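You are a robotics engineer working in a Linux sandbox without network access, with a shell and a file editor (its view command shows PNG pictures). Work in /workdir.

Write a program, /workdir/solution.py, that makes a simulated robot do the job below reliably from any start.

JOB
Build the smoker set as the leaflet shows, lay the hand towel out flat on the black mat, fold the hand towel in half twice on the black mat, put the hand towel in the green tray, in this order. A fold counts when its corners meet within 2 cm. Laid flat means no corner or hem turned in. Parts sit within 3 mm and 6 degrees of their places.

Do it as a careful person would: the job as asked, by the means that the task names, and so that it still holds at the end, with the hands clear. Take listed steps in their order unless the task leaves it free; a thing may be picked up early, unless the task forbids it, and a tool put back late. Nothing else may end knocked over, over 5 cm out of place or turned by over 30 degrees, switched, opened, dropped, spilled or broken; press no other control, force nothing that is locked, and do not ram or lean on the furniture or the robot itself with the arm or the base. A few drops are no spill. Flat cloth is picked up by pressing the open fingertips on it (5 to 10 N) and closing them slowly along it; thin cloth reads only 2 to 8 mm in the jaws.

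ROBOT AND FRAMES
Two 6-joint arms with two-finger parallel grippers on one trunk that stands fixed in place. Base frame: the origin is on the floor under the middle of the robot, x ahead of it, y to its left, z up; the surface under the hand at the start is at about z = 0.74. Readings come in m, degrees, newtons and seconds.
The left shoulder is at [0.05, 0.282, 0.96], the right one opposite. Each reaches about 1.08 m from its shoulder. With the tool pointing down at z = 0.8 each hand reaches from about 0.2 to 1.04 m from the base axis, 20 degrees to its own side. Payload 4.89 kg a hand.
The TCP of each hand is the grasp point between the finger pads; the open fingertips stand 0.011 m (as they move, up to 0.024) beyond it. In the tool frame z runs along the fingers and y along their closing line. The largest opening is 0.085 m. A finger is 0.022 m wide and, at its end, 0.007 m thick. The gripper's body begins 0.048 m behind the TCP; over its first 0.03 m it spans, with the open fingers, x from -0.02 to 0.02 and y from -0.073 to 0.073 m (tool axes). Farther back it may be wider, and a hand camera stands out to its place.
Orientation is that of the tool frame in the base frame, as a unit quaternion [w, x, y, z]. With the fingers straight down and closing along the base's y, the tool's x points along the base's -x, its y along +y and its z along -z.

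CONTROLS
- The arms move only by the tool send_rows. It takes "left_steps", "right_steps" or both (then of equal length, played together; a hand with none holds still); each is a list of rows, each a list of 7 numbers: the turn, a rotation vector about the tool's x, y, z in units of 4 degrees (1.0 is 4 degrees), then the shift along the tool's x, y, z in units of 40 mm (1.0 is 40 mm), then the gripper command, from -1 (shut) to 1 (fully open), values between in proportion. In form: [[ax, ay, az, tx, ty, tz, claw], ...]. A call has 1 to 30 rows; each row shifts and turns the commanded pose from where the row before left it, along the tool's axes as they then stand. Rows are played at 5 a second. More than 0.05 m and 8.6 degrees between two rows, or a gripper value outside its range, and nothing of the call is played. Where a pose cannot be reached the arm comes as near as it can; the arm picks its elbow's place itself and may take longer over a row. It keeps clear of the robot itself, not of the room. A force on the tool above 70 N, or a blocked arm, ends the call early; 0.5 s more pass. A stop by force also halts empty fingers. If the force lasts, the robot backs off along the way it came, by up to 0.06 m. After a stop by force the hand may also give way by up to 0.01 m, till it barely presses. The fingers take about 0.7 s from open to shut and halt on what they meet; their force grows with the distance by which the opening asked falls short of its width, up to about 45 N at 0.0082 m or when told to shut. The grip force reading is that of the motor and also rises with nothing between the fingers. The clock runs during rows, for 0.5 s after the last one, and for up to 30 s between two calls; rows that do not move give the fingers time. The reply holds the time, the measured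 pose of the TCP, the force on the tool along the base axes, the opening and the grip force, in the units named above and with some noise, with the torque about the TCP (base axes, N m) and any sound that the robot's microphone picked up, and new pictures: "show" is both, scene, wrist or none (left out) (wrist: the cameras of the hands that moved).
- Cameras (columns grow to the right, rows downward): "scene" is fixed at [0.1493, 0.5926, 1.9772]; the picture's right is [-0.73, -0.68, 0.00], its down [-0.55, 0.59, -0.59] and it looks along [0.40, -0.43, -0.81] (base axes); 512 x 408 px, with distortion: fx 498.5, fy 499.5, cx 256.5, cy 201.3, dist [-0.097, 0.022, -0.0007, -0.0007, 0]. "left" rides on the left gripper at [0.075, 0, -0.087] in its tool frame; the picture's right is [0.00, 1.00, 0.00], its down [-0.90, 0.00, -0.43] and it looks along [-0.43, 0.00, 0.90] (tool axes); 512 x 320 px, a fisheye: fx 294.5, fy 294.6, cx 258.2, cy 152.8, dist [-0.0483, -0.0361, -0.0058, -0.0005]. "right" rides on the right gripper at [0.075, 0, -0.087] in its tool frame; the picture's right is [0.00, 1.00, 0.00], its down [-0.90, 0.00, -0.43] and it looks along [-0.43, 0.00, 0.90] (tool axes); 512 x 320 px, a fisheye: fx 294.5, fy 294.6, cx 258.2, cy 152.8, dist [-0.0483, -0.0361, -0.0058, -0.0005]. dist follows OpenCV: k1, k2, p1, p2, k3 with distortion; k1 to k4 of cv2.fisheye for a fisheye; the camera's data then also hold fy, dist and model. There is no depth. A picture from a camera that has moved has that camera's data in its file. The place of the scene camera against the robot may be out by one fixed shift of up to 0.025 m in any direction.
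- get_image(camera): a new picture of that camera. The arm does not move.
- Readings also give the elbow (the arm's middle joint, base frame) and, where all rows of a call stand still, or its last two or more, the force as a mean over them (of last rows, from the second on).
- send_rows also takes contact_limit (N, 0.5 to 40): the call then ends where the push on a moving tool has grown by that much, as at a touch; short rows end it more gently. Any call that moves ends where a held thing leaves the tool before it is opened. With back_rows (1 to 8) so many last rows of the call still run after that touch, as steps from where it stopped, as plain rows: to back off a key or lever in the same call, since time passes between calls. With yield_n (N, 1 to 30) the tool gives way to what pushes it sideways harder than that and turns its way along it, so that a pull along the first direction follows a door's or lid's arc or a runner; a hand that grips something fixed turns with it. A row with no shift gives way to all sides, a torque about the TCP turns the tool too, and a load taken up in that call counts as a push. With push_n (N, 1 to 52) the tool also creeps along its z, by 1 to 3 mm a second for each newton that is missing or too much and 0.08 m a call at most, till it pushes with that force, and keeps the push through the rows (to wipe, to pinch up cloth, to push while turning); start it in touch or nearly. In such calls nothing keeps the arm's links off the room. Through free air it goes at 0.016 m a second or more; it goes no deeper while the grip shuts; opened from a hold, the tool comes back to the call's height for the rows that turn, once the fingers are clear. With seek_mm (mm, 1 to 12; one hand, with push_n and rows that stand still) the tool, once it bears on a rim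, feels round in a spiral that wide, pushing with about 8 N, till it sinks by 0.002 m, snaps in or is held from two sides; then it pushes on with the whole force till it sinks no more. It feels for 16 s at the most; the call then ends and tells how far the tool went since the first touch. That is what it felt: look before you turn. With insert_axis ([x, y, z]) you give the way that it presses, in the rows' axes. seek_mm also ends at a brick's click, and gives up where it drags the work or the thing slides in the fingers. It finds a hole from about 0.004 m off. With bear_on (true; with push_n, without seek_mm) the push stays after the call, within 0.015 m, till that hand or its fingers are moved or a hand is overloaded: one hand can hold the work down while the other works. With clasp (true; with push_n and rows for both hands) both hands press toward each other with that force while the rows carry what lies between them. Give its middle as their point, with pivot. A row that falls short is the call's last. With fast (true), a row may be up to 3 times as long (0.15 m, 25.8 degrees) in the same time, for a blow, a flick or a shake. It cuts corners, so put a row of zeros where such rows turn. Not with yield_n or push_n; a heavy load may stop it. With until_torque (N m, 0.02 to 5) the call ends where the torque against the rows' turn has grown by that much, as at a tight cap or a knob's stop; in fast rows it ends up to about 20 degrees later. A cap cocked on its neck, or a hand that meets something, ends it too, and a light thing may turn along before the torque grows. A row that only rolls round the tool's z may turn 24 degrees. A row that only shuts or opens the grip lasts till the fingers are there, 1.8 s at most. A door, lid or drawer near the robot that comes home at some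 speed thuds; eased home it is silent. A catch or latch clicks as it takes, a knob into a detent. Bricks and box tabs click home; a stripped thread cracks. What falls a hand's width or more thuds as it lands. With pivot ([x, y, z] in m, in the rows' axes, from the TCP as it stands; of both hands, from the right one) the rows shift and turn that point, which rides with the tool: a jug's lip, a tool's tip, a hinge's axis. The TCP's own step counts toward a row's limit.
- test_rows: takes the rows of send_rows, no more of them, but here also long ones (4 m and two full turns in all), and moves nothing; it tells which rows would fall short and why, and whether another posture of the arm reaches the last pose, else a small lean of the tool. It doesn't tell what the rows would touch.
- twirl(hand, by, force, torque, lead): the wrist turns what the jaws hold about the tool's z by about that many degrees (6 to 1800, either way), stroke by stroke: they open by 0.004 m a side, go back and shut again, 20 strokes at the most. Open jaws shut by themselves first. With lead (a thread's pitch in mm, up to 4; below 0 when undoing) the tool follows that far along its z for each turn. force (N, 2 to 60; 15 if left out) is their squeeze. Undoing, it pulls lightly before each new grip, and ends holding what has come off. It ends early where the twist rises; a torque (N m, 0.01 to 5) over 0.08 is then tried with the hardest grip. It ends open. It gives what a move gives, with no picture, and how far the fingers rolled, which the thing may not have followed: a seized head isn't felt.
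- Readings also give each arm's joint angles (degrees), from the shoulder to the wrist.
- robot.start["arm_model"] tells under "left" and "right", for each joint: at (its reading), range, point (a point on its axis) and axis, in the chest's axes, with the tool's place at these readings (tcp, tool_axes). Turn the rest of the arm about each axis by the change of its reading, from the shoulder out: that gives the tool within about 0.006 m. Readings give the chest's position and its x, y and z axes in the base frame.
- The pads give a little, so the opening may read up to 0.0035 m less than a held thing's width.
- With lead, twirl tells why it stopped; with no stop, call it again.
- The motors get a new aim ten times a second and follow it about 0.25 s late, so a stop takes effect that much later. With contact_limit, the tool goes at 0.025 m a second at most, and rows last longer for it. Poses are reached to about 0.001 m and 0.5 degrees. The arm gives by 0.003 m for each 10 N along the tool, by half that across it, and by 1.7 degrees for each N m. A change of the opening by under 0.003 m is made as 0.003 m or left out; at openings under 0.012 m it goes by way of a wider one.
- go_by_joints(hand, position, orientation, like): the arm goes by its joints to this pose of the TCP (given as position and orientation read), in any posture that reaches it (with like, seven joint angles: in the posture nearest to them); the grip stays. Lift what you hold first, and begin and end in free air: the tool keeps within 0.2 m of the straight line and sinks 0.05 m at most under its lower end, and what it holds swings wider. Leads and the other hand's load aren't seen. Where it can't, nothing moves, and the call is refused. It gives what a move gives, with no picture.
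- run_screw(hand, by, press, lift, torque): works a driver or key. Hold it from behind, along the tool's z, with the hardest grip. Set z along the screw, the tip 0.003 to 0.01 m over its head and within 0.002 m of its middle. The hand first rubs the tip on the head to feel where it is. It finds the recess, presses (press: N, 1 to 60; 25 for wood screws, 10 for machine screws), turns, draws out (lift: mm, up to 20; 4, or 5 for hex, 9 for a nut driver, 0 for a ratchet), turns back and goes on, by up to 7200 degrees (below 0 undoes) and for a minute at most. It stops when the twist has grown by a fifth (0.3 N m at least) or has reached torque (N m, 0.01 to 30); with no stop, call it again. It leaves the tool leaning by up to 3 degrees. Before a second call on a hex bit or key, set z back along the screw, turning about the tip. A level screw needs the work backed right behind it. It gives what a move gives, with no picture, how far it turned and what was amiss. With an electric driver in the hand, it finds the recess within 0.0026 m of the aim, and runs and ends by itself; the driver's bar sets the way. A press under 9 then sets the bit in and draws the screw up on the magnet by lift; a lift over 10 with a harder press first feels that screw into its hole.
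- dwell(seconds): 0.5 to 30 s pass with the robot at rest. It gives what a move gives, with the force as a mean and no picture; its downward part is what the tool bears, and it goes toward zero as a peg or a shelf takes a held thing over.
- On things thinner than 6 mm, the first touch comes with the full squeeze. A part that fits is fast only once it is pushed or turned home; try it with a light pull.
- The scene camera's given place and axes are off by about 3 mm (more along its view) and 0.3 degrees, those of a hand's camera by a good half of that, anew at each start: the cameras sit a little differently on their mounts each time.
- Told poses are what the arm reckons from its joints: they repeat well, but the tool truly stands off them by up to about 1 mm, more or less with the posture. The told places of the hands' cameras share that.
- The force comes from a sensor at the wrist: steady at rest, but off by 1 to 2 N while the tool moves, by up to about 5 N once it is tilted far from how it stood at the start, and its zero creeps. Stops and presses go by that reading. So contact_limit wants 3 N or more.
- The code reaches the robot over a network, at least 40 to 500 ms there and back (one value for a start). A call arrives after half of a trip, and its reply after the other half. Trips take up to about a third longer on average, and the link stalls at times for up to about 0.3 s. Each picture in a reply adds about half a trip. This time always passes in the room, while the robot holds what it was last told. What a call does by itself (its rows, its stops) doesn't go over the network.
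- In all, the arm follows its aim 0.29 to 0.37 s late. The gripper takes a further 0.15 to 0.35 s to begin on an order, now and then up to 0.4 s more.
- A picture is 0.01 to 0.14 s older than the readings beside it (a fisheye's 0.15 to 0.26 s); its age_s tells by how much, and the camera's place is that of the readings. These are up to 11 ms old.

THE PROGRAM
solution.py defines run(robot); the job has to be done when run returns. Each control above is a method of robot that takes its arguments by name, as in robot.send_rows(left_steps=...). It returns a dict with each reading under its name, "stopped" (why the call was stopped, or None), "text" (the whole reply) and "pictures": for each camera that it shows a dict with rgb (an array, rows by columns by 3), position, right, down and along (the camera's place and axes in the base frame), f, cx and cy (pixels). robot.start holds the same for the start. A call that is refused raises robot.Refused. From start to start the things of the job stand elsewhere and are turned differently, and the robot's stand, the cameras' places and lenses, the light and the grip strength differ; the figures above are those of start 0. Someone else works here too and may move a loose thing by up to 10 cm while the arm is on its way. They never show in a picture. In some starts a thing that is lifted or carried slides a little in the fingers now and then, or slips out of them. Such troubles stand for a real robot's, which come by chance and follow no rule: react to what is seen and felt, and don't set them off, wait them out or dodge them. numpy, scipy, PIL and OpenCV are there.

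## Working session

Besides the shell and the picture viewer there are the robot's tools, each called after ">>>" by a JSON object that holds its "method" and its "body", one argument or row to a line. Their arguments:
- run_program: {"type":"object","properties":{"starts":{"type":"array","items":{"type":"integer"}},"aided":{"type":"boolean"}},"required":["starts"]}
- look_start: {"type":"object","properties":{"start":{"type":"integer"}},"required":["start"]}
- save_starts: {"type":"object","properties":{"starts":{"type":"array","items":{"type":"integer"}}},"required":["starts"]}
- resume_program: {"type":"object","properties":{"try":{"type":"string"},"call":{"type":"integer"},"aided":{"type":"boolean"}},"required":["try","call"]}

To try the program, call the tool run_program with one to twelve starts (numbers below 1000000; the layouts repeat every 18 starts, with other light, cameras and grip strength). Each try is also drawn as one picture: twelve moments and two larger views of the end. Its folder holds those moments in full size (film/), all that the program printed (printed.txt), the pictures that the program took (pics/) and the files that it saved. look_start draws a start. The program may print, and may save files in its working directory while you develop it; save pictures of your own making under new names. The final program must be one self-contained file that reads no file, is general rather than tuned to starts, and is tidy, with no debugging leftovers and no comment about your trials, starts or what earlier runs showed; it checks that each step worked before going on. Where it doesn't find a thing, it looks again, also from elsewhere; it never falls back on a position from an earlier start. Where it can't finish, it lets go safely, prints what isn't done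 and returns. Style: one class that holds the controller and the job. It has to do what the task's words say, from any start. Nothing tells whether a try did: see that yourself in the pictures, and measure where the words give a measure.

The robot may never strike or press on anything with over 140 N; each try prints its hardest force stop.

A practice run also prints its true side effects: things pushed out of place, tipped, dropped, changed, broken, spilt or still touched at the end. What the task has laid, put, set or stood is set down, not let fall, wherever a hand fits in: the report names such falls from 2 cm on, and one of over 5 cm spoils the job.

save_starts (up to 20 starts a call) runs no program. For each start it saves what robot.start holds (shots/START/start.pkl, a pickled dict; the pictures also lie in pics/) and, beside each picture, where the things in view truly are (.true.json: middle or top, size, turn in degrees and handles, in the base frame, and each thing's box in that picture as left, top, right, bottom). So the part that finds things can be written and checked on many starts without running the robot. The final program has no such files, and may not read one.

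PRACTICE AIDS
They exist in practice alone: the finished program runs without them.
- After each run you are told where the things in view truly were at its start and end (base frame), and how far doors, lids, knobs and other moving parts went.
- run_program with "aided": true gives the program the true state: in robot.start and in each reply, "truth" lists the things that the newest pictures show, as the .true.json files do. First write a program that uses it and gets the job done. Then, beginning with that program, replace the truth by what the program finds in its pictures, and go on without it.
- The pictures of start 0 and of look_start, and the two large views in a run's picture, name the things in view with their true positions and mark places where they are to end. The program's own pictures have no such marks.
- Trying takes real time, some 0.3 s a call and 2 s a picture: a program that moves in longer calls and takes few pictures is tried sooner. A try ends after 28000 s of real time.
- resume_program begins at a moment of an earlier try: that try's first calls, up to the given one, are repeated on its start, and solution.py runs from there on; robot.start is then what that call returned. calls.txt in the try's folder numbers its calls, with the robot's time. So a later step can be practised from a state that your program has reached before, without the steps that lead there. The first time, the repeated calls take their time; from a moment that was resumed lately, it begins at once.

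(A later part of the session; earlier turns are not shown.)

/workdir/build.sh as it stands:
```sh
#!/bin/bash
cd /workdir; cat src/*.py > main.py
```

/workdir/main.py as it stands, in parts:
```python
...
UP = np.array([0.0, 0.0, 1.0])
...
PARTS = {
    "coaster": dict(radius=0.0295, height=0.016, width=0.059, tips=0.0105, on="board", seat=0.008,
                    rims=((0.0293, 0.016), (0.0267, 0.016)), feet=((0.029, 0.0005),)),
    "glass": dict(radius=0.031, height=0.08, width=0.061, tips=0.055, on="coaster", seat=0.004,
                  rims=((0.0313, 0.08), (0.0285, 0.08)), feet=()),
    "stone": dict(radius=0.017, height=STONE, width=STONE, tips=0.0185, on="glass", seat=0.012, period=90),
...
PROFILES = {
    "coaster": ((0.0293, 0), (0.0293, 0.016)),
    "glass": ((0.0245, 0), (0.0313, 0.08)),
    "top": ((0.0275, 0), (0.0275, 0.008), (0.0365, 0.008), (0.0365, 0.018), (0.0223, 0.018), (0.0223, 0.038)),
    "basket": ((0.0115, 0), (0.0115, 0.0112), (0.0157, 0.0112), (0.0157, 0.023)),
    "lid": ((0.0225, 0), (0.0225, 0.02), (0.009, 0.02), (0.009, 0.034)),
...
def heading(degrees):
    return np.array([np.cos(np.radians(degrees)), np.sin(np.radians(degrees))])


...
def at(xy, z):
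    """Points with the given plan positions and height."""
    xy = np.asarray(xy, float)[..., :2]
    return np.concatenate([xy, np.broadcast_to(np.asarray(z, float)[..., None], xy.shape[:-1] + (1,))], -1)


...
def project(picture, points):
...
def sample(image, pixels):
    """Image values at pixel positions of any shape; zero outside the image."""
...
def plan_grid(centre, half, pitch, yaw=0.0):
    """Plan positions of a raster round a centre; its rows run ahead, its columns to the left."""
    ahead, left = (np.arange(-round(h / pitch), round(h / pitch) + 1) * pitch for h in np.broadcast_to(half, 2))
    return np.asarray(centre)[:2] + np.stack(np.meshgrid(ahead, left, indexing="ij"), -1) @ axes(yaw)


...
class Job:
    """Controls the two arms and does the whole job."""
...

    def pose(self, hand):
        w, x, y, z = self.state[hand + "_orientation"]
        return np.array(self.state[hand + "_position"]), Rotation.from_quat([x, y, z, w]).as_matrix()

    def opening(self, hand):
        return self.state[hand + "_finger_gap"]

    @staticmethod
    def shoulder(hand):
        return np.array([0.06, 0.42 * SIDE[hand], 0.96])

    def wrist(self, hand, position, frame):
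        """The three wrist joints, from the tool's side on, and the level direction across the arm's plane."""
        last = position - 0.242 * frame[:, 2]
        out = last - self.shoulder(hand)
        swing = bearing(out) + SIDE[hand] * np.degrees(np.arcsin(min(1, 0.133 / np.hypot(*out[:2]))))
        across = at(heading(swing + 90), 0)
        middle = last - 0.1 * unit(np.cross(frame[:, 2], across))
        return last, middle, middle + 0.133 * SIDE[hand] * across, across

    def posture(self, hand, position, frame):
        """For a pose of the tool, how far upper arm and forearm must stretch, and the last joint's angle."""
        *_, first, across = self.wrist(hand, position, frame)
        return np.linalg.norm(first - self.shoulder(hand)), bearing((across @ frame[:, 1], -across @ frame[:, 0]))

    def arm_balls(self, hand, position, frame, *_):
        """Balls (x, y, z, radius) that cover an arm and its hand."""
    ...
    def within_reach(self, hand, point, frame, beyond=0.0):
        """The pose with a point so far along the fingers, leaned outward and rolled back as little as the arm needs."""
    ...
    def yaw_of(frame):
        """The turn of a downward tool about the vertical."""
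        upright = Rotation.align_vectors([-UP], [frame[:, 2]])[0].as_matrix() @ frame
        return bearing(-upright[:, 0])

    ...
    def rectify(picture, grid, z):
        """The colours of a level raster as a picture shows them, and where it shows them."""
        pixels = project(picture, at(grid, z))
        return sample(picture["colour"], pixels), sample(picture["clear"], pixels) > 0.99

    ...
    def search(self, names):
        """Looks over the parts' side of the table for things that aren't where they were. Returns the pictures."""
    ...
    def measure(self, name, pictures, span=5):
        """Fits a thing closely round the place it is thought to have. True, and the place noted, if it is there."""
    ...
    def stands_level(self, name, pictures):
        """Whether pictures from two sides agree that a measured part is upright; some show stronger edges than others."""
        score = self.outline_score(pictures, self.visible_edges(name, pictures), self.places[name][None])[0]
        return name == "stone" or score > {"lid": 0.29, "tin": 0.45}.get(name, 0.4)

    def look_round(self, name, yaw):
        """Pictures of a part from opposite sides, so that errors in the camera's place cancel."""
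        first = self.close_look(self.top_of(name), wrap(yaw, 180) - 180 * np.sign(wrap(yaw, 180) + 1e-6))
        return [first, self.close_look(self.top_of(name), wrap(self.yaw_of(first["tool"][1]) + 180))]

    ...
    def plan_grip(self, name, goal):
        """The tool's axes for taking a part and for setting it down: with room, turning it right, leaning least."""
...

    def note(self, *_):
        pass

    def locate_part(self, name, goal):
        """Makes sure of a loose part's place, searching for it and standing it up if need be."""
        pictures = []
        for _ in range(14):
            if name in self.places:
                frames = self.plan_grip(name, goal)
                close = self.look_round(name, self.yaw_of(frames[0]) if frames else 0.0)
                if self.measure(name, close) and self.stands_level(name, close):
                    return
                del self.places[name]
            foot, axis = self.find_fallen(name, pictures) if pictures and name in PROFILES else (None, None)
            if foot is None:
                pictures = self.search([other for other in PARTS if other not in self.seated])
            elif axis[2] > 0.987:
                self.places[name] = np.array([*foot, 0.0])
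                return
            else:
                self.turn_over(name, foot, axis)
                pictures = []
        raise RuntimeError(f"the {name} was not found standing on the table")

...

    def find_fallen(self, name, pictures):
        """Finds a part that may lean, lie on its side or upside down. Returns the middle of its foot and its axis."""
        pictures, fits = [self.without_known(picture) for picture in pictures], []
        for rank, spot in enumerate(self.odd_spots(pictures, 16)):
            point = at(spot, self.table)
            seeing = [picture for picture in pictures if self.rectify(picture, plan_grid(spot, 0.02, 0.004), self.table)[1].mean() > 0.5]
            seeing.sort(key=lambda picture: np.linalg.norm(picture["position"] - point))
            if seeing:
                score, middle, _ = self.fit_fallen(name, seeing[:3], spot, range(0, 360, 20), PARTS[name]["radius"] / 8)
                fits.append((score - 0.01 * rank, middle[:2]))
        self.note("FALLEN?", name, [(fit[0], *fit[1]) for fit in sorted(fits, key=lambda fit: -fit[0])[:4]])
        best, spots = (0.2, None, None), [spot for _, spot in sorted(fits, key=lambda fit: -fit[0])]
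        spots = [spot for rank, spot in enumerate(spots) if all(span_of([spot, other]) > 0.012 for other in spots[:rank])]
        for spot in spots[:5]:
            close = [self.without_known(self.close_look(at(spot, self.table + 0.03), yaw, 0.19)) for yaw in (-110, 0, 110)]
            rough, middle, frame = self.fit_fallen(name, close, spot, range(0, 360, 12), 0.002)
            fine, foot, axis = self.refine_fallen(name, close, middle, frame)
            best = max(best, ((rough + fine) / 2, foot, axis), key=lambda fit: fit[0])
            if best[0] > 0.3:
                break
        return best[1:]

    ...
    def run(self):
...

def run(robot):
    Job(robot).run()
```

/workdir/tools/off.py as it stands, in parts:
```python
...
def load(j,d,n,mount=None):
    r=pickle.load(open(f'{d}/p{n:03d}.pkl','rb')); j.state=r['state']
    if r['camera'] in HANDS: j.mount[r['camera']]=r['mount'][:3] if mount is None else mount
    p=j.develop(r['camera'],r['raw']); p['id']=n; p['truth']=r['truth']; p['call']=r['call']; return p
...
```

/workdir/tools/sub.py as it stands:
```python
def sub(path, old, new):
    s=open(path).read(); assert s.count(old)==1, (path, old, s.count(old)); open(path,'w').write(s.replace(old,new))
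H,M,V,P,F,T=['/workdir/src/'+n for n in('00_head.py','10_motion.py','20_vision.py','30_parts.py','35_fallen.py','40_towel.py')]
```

View /tmp/a.png

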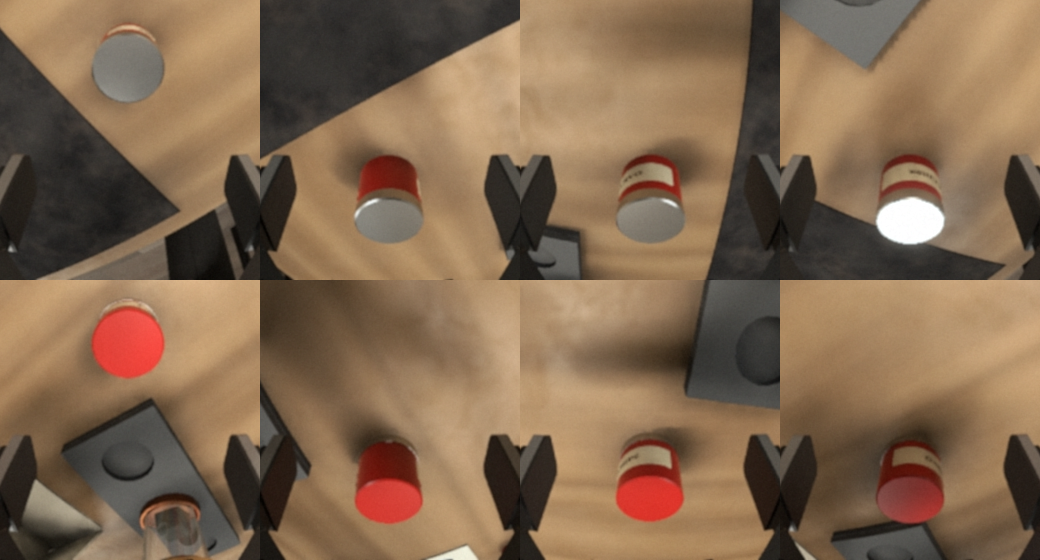

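```bash
cd /workdir/tools && python3 - <<'E'
from sub import *
sub(P,'''        for _ in range(14):
            if name in self.places:
                frames = self.plan_grip(name, goal)
                close = self.look_round(name, self.yaw_of(frames[0]) if frames else 0.0)
                if self.measure(name, close) and self.stands_level(name, close):
                    return
                del self.places[name]
            foot, axis = self.find_fallen(name, pictures) if pictures and name in PROFILES else (None, None)
            if foot is None:
''','''        for _ in range(14):
            foot = axis = None
            if name in self.places:
                frames = self.plan_grip(name, goal)
                close = self.look_round(name, self.yaw_of(frames[0]) if frames else 0.0)
                if self.measure(name, close) and self.stands_level(name, close):
                    foot, axis = self.right_way_round(name, close, self.places[name][:3], UP)
                    if axis[2] > 0:
                        return
                del self.places[name]
            if foot is None and pictures and name in PROFILES:
                foot, axis = self.find_fallen(name, pictures)
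            if foot is None:
''')
sub(F,'''            best = max(best, ((rough + fine) / 2, foot, axis), key=lambda fit: fit[0])
''','''            best = max(best, ((rough + fine) / 2, *self.right_way_round(name, close, foot, axis)), key=lambda fit: fit[0])
''')
sub(F,'''    def find_fallen(self, name, pictures):
''','''    @staticmethod
    def right_way_round(name, pictures, foot, axis):
        """A part's foot and axis; the tin's ends are alike in outline, so its red base tells which is which."""
        if name != "tin":
            return foot, axis
        height, cap_shows = PARTS[name]["height"], axis[2] > -0.5
        end = foot + axis * (height - 0.004 if cap_shows else 0.004) + 0.02 * (UP - axis * axis[2])
        red, green, _ = np.median([sample(picture["colour"], project(picture, end[None]))[0] for picture in pictures], 0)
        return (foot + height * axis, -axis) if (red > 1.9 * green + 4) == cap_shows else (foot, axis)

    def find_fallen(self, name, pictures):
''')
E
cd .. && ./build.sh && cd tools && cat > ttin.py <<'E'
import re,glob,sys
from off import *
class R: start={}
for d in sorted(glob.glob('/workdir/runs/01[456]_start*')):
    L=[l for l in open(d+'/log.txt') if not l.startswith(' #')]
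    for l,n in zip(L,L[1:]+['']):
        m=re.match(r'MEASURE tin pic \[(\d+), (\d+)\] True (\[.*?\]) .*\] (-?[\d.]+) TRUE (.*)',l)
        j=Job(R)
        if m and not n.startswith('SITS'):
            pics=[load(j,d,int(m.group(i))) for i in(1,2)]; place=np.array(eval(m.group(3)))
            end=place[:3]+0.043*UP
            c=np.median([sample(p["colour"], project(p, end[None]))[0] for p in pics], 0)
            print('%s:%.2f%s'%(d[-3:],c[0]/c[1],'' if j.right_way_round('tin',pics,place[:3],UP)[1][2]>0 else ' FLIP'),end=' ')
        m=re.match(r'FALLEN tin (\[.*?\]) ([\d.]+) (\[.*?\]) (\S+) (\S+) (.*)',l)
        if m:
            pics=[load(j,d,i) for i in eval(m.group(1))]; foot=np.array(eval(m.group(3))); t,b=float(m.group(4)),float(m.group(5))
            axis=at(heading(b)*np.sin(np.radians(t)),np.cos(np.radians(t)))
            f,a=j.right_way_round('tin',pics,foot,axis)
            print('\n',d[-6:],l.strip(),'FLIP' if a@axis<0 else 'keep')
E
python3 ttin.py
```

```text
t75:1.07 t75:4.31 FLIP t75:3.15 FLIP t79:1.02 t80:0.90 t80:0.90 t80:0.90 108:1.01 109:1.05 112:1.01 113:1.00 115:1.01 116:1.02 118:1.05 120:0.99 121:1.01 122:0.99 124:1.00 t10:1.03 t10:2.79 FLIP t11:1.01 t11:1.01 t14:0.98 t14:0.99 t15:1.01 t15:1.01 t16:1.01 t16:1.01 rt2:1.02 rt5:1.03 rt5:1.03 rt6:1.07 rt6:1.08 
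```

```bash
cd /workdir && cat > final.sh <<'E'
#!/bin/bash
cd /workdir; ./build.sh
python3 - <<'P'
import re
s=open('/workdir/main.py').read()
s=s.replace("    def note(self, *_):\n        pass\n\n","")
s=re.sub(r'^ *self\.note\(.*\n','',s,flags=re.M)
s=re.sub(r'\n+(    # -{20,} )',r'\n\n\1',s)
s=re.sub(r'\n+def run\(robot\)',r'\n\n\ndef run(robot)',s)
assert 'note(' not in s
open('/workdir/solution.py','w').write(s)
P
python3 -m pyflakes solution.py 2>&1 | head; wc solution.py; awk '{ if (length($0)>132) print NR": "length($0) }' solution.py
E
chmod +x final.sh && ./final.sh; sed -n 1,40p tools/dry.py
```

```text
python3.13: No module named pyflakes
  1923  13081 111159 solution.py
989: 136
1269: 137
"""kinematic dry run with a fake robot and true places"""
from off import *
import os,time,traceback
os.chdir('/tmp')
class Fake:
    Refused=Exception
    def __init__(s,start): s.start=start; s.st={k:v for k,v in start.items() if k!='pictures'}; s.t=0; s.width=0.004; s.bad={}
    def flag(s,k,v): s.bad[k]=v if k not in s.bad else min(s.bad[k],v)
    def send_rows(s,**k):
        st=dict(s.st); st['stopped']=None; j=s.j; n=len(next(v for a,v in k.items() if 'steps' in a)); P={}
        for h in HANDS:
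            w,x,y,z=st[h+'_orientation']; P[h]=[np.array(st[h+'_position']),Rotation.from_quat([x,y,z,w]),st[h+'_finger_gap']]
        for i in range(n):
            for h in HANDS:
                if h+'_steps' in k:
                    r=k[h+'_steps'][i]; p,R,_=P[h]
                    assert np.linalg.norm(r[:3])*4<=8.6 and np.linalg.norm(r[3:6])*0.04<=0.05,r
                    p=p+R.apply(np.array(r[3:6])*0.04); R=R*Rotation.from_rotvec(np.radians(np.array(r[:3])*4)); g=max((r[6]+1)/2*OPEN,s.width if r[6]<-0.999 else 0); P[h]=[p,R,g]
                    a,b=j.posture(h,p,R.as_matrix())
                    if a>0.812: s.flag((j.stage,h,'reach',[f.name for f in traceback.extract_stack()][-3]),-round(float(a),3))
                    if abs(b)>172: s.flag((j.stage,h,'roll'),-round(abs(b)))
                    if j.stage not in PARTS:
                        c=j.hand_clearance(p,R.as_matrix(),g)
                        if c<0.006: s.flag((j.stage,h,'clear'),round(float(c),3))
            d=j.arms_apart({h:(P[h][0],P[h][1].as_matrix()) for h in HANDS})
            if d<0.036: s.flag((j.stage,'arms'),round(float(d),3))
            if k.get('contact_limit')==3 and np.linalg.norm((P['left'][0]-P['right'][0]))>0.256: st['stopped']='contact'; break
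        for h in HANDS:
            x,y,z,w=P[h][1].as_quat(); st[h+'_orientation']=[w,x,y,z]; st[h+'_position']=P[h][0]; st[h+'_finger_gap']=P[h][2]
        s.t+=n*0.2+0.8; s.st=st; return st
class J(Job):
    stage=None
    def snap(s,c): return {'tool':s.pose(c)}
    def measure(s,*a): return True
    def stands_level(s,*a): return True
    def calibrate(s):
        for yaw in(-60,20,100): p=s.close_look(s.top_of('board'),yaw,0.2)
        return True
    def read_tin(s):
        for yaw in(-120,0,120): p=s.close_look(s.places['tin'][:3]+0.022*UP,yaw,0.2,42); print('<%d %.2f>'%(s.yaw_of(p['tool'][1]),p['tool'][0][2]-0.74),end='')
```

```bash
cd /workdir && cat > tools/lint.py <<'E'
import ast,builtins,re,symtable
src=open('/workdir/solution.py').read(); t=symtable.symtable(src,'s','exec'); G={s.get_name() for s in t.get_symbols() if s.is_assigned() or s.is_imported() or s.is_namespace()}
def walk(x):
    for s in x.get_symbols():
        if s.is_global() and s.get_name() not in G and not hasattr(builtins,s.get_name()): print('undefined',x.get_name(),s.get_name())
        if x.get_type()=='function' and s.is_local() and not s.is_referenced() and not s.is_free() and s.get_name()[0] not in '_.' and s.get_name()!='self' and not any(s.get_name() in [q.get_name() for q in c.get_symbols() if q.is_free()] for c in x.get_children()): print('unused',x.get_name(),s.get_name())
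    for c in x.get_children(): walk(c)
walk(t)
M=set(re.findall(r'def (\w+)',src))
for n in G|M:
    if len(re.findall(r'\b'+n+r'\b',src))<2: print('once',n)
A=set(re.findall(r'self\.(\w+)',src))-M
for a in A:
    if not re.search(r'self\.'+a+r'\b[^\n=]*= ',src[:src.index('def pose')]): print('attr',a)
E
python3 tools/lint.py; sed -n '989p;1269p' solution.py; sed -i 's/^    def stands_level(s,\*a): return True/&\n    def right_way_round(s,n,p,f,a): return f,a/' tools/dry.py; cd tools; NOTOWEL=1 python3 dry.py 1 | tail -3 | cut -c1-400; grep -n "#" ../solution.py | cut -c1-150
```

```text
unused waypoints starts
unused move rows
unused move first
unused develop level
unused edge_score placed
unused likely_poses match
unused climb span
unused survey shift
unused survey targets
unused genexpr hand
unused read_tin rays
unused grips_round lean
unused plan_grip tower
unused lower deepest
unused clear_mat swept
unused lambda feet
unused lambda values
unused right_way_round end
unused find_towel length
unused look_at_towel beside
unused look_at_towel target
unused look_at_corner target
unused pinch part
unused genexpr rise
unused cloth_poses lean
unused cloth_poses toward
unused cloth_poses part
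unused lifting height
unused lifting centre
unused lifting yaw
unused held_edge ahead
unused held_edge height
unused held_edge middle
unused hang_and_lay misses
unused fold_over width
unused fold_over outward
unused locate_tray spot
unused trailing floor
unused trailing way
once __init__
        legs = [{"right": self.within_reach("right", position + level * UP, frame)} for (position, frame, _), level in zip(way, levels)]
            seeing = [picture for picture in pictures if self.rectify(picture, plan_grid(spot, 0.02, 0.004), self.table)[1].mean() > 0.5]

== 1 coaster 10 0 glass -30 0 stone 76 0 top -10 0 basket 10 0 lid 10 0 <-59 0.08><0 0.08><119 0.08>tin -75 0 dish -30 -6 sim 374 cpu 5
{}
42:# A bite on a hem: how far the inner fingertip stands on the cloth, how far the outer one stands off it, how much of
43:# the closing is left to the outer one, and by how many degrees the hand leans so that the outer one scrapes the mat.
46:# How far apart the corners may be seen, try by try; the last tries settle for a worse fold and report it.
49:# The parts in the leaflet's order. "rims" and "feet" are circles (radius, height) that show all round, and on the
50:# camera's side only. The fingertips go down to the height "tips", where the part is "width" across. A part's foot
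51:# ends at the height "seat" over the foot of the thing that it goes "on". One that isn't round has a "period" of turn.
69:# The round parts, should one fall over: its outline as (radius, height) from the foot up, and the tilts at which it
70:# lies on a level top. Any of them may also stand, or lean on the board.
270:    # ------------------------------------------------------------------ moving
425:    # ------------------------------------------------------------------ seeing
742:    # ------------------------------------------------------------------ finding the board and the parts
901:    # ------------------------------------------------------------------ building the smoker set
1193:    # ------------------------------------------------------------------ standing a fallen part up
1346:    # ------------------------------------------------------------------ finding the towel
1490:    # ------------------------------------------------------------------ handling cloth
1578:    # ------------------------------------------------------------------ laying the towel out
1735:    # ------------------------------------------------------------------ folding
1816:    # ------------------------------------------------------------------ putting the towel in the tray
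1879:    # ------------------------------------------------------------------ the job
```

```bash
cd /workdir/tools && python3 - <<'E'
from sub import *
sub(P,'''        legs = [{"right": self.within_reach("right", position + level * UP, frame)} for (position, frame, _), level in zip(way, levels)]
''','''        legs = [{"right": self.within_reach("right", position + level * UP, frame)}
                for (position, frame, _), level in zip(way, levels)]
''')
sub(F,'''            point = at(spot, self.table)
            seeing = [picture for picture in pictures if self.rectify(picture, plan_grid(spot, 0.02, 0.004), self.table)[1].mean() > 0.5]
''','''            point, patch = at(spot, self.table), plan_grid(spot, 0.02, 0.004)
            seeing = [picture for picture in pictures if self.rectify(picture, patch, self.table)[1].mean() > 0.5]
''')
sub(H,'''# How far apart the corners may be seen, try by try; the last tries settle for a worse fold and report it.
''','''# How far apart the corners may be seen in each attempt at folding; the last two settle for a worse fold and report it.
''')
E
cd .. && ./final.sh && python3 -c "import solution" && cp -r src src_v8
```

```text
python3.13: No module named pyflakes
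  1924  13085 111202 solution.py
```

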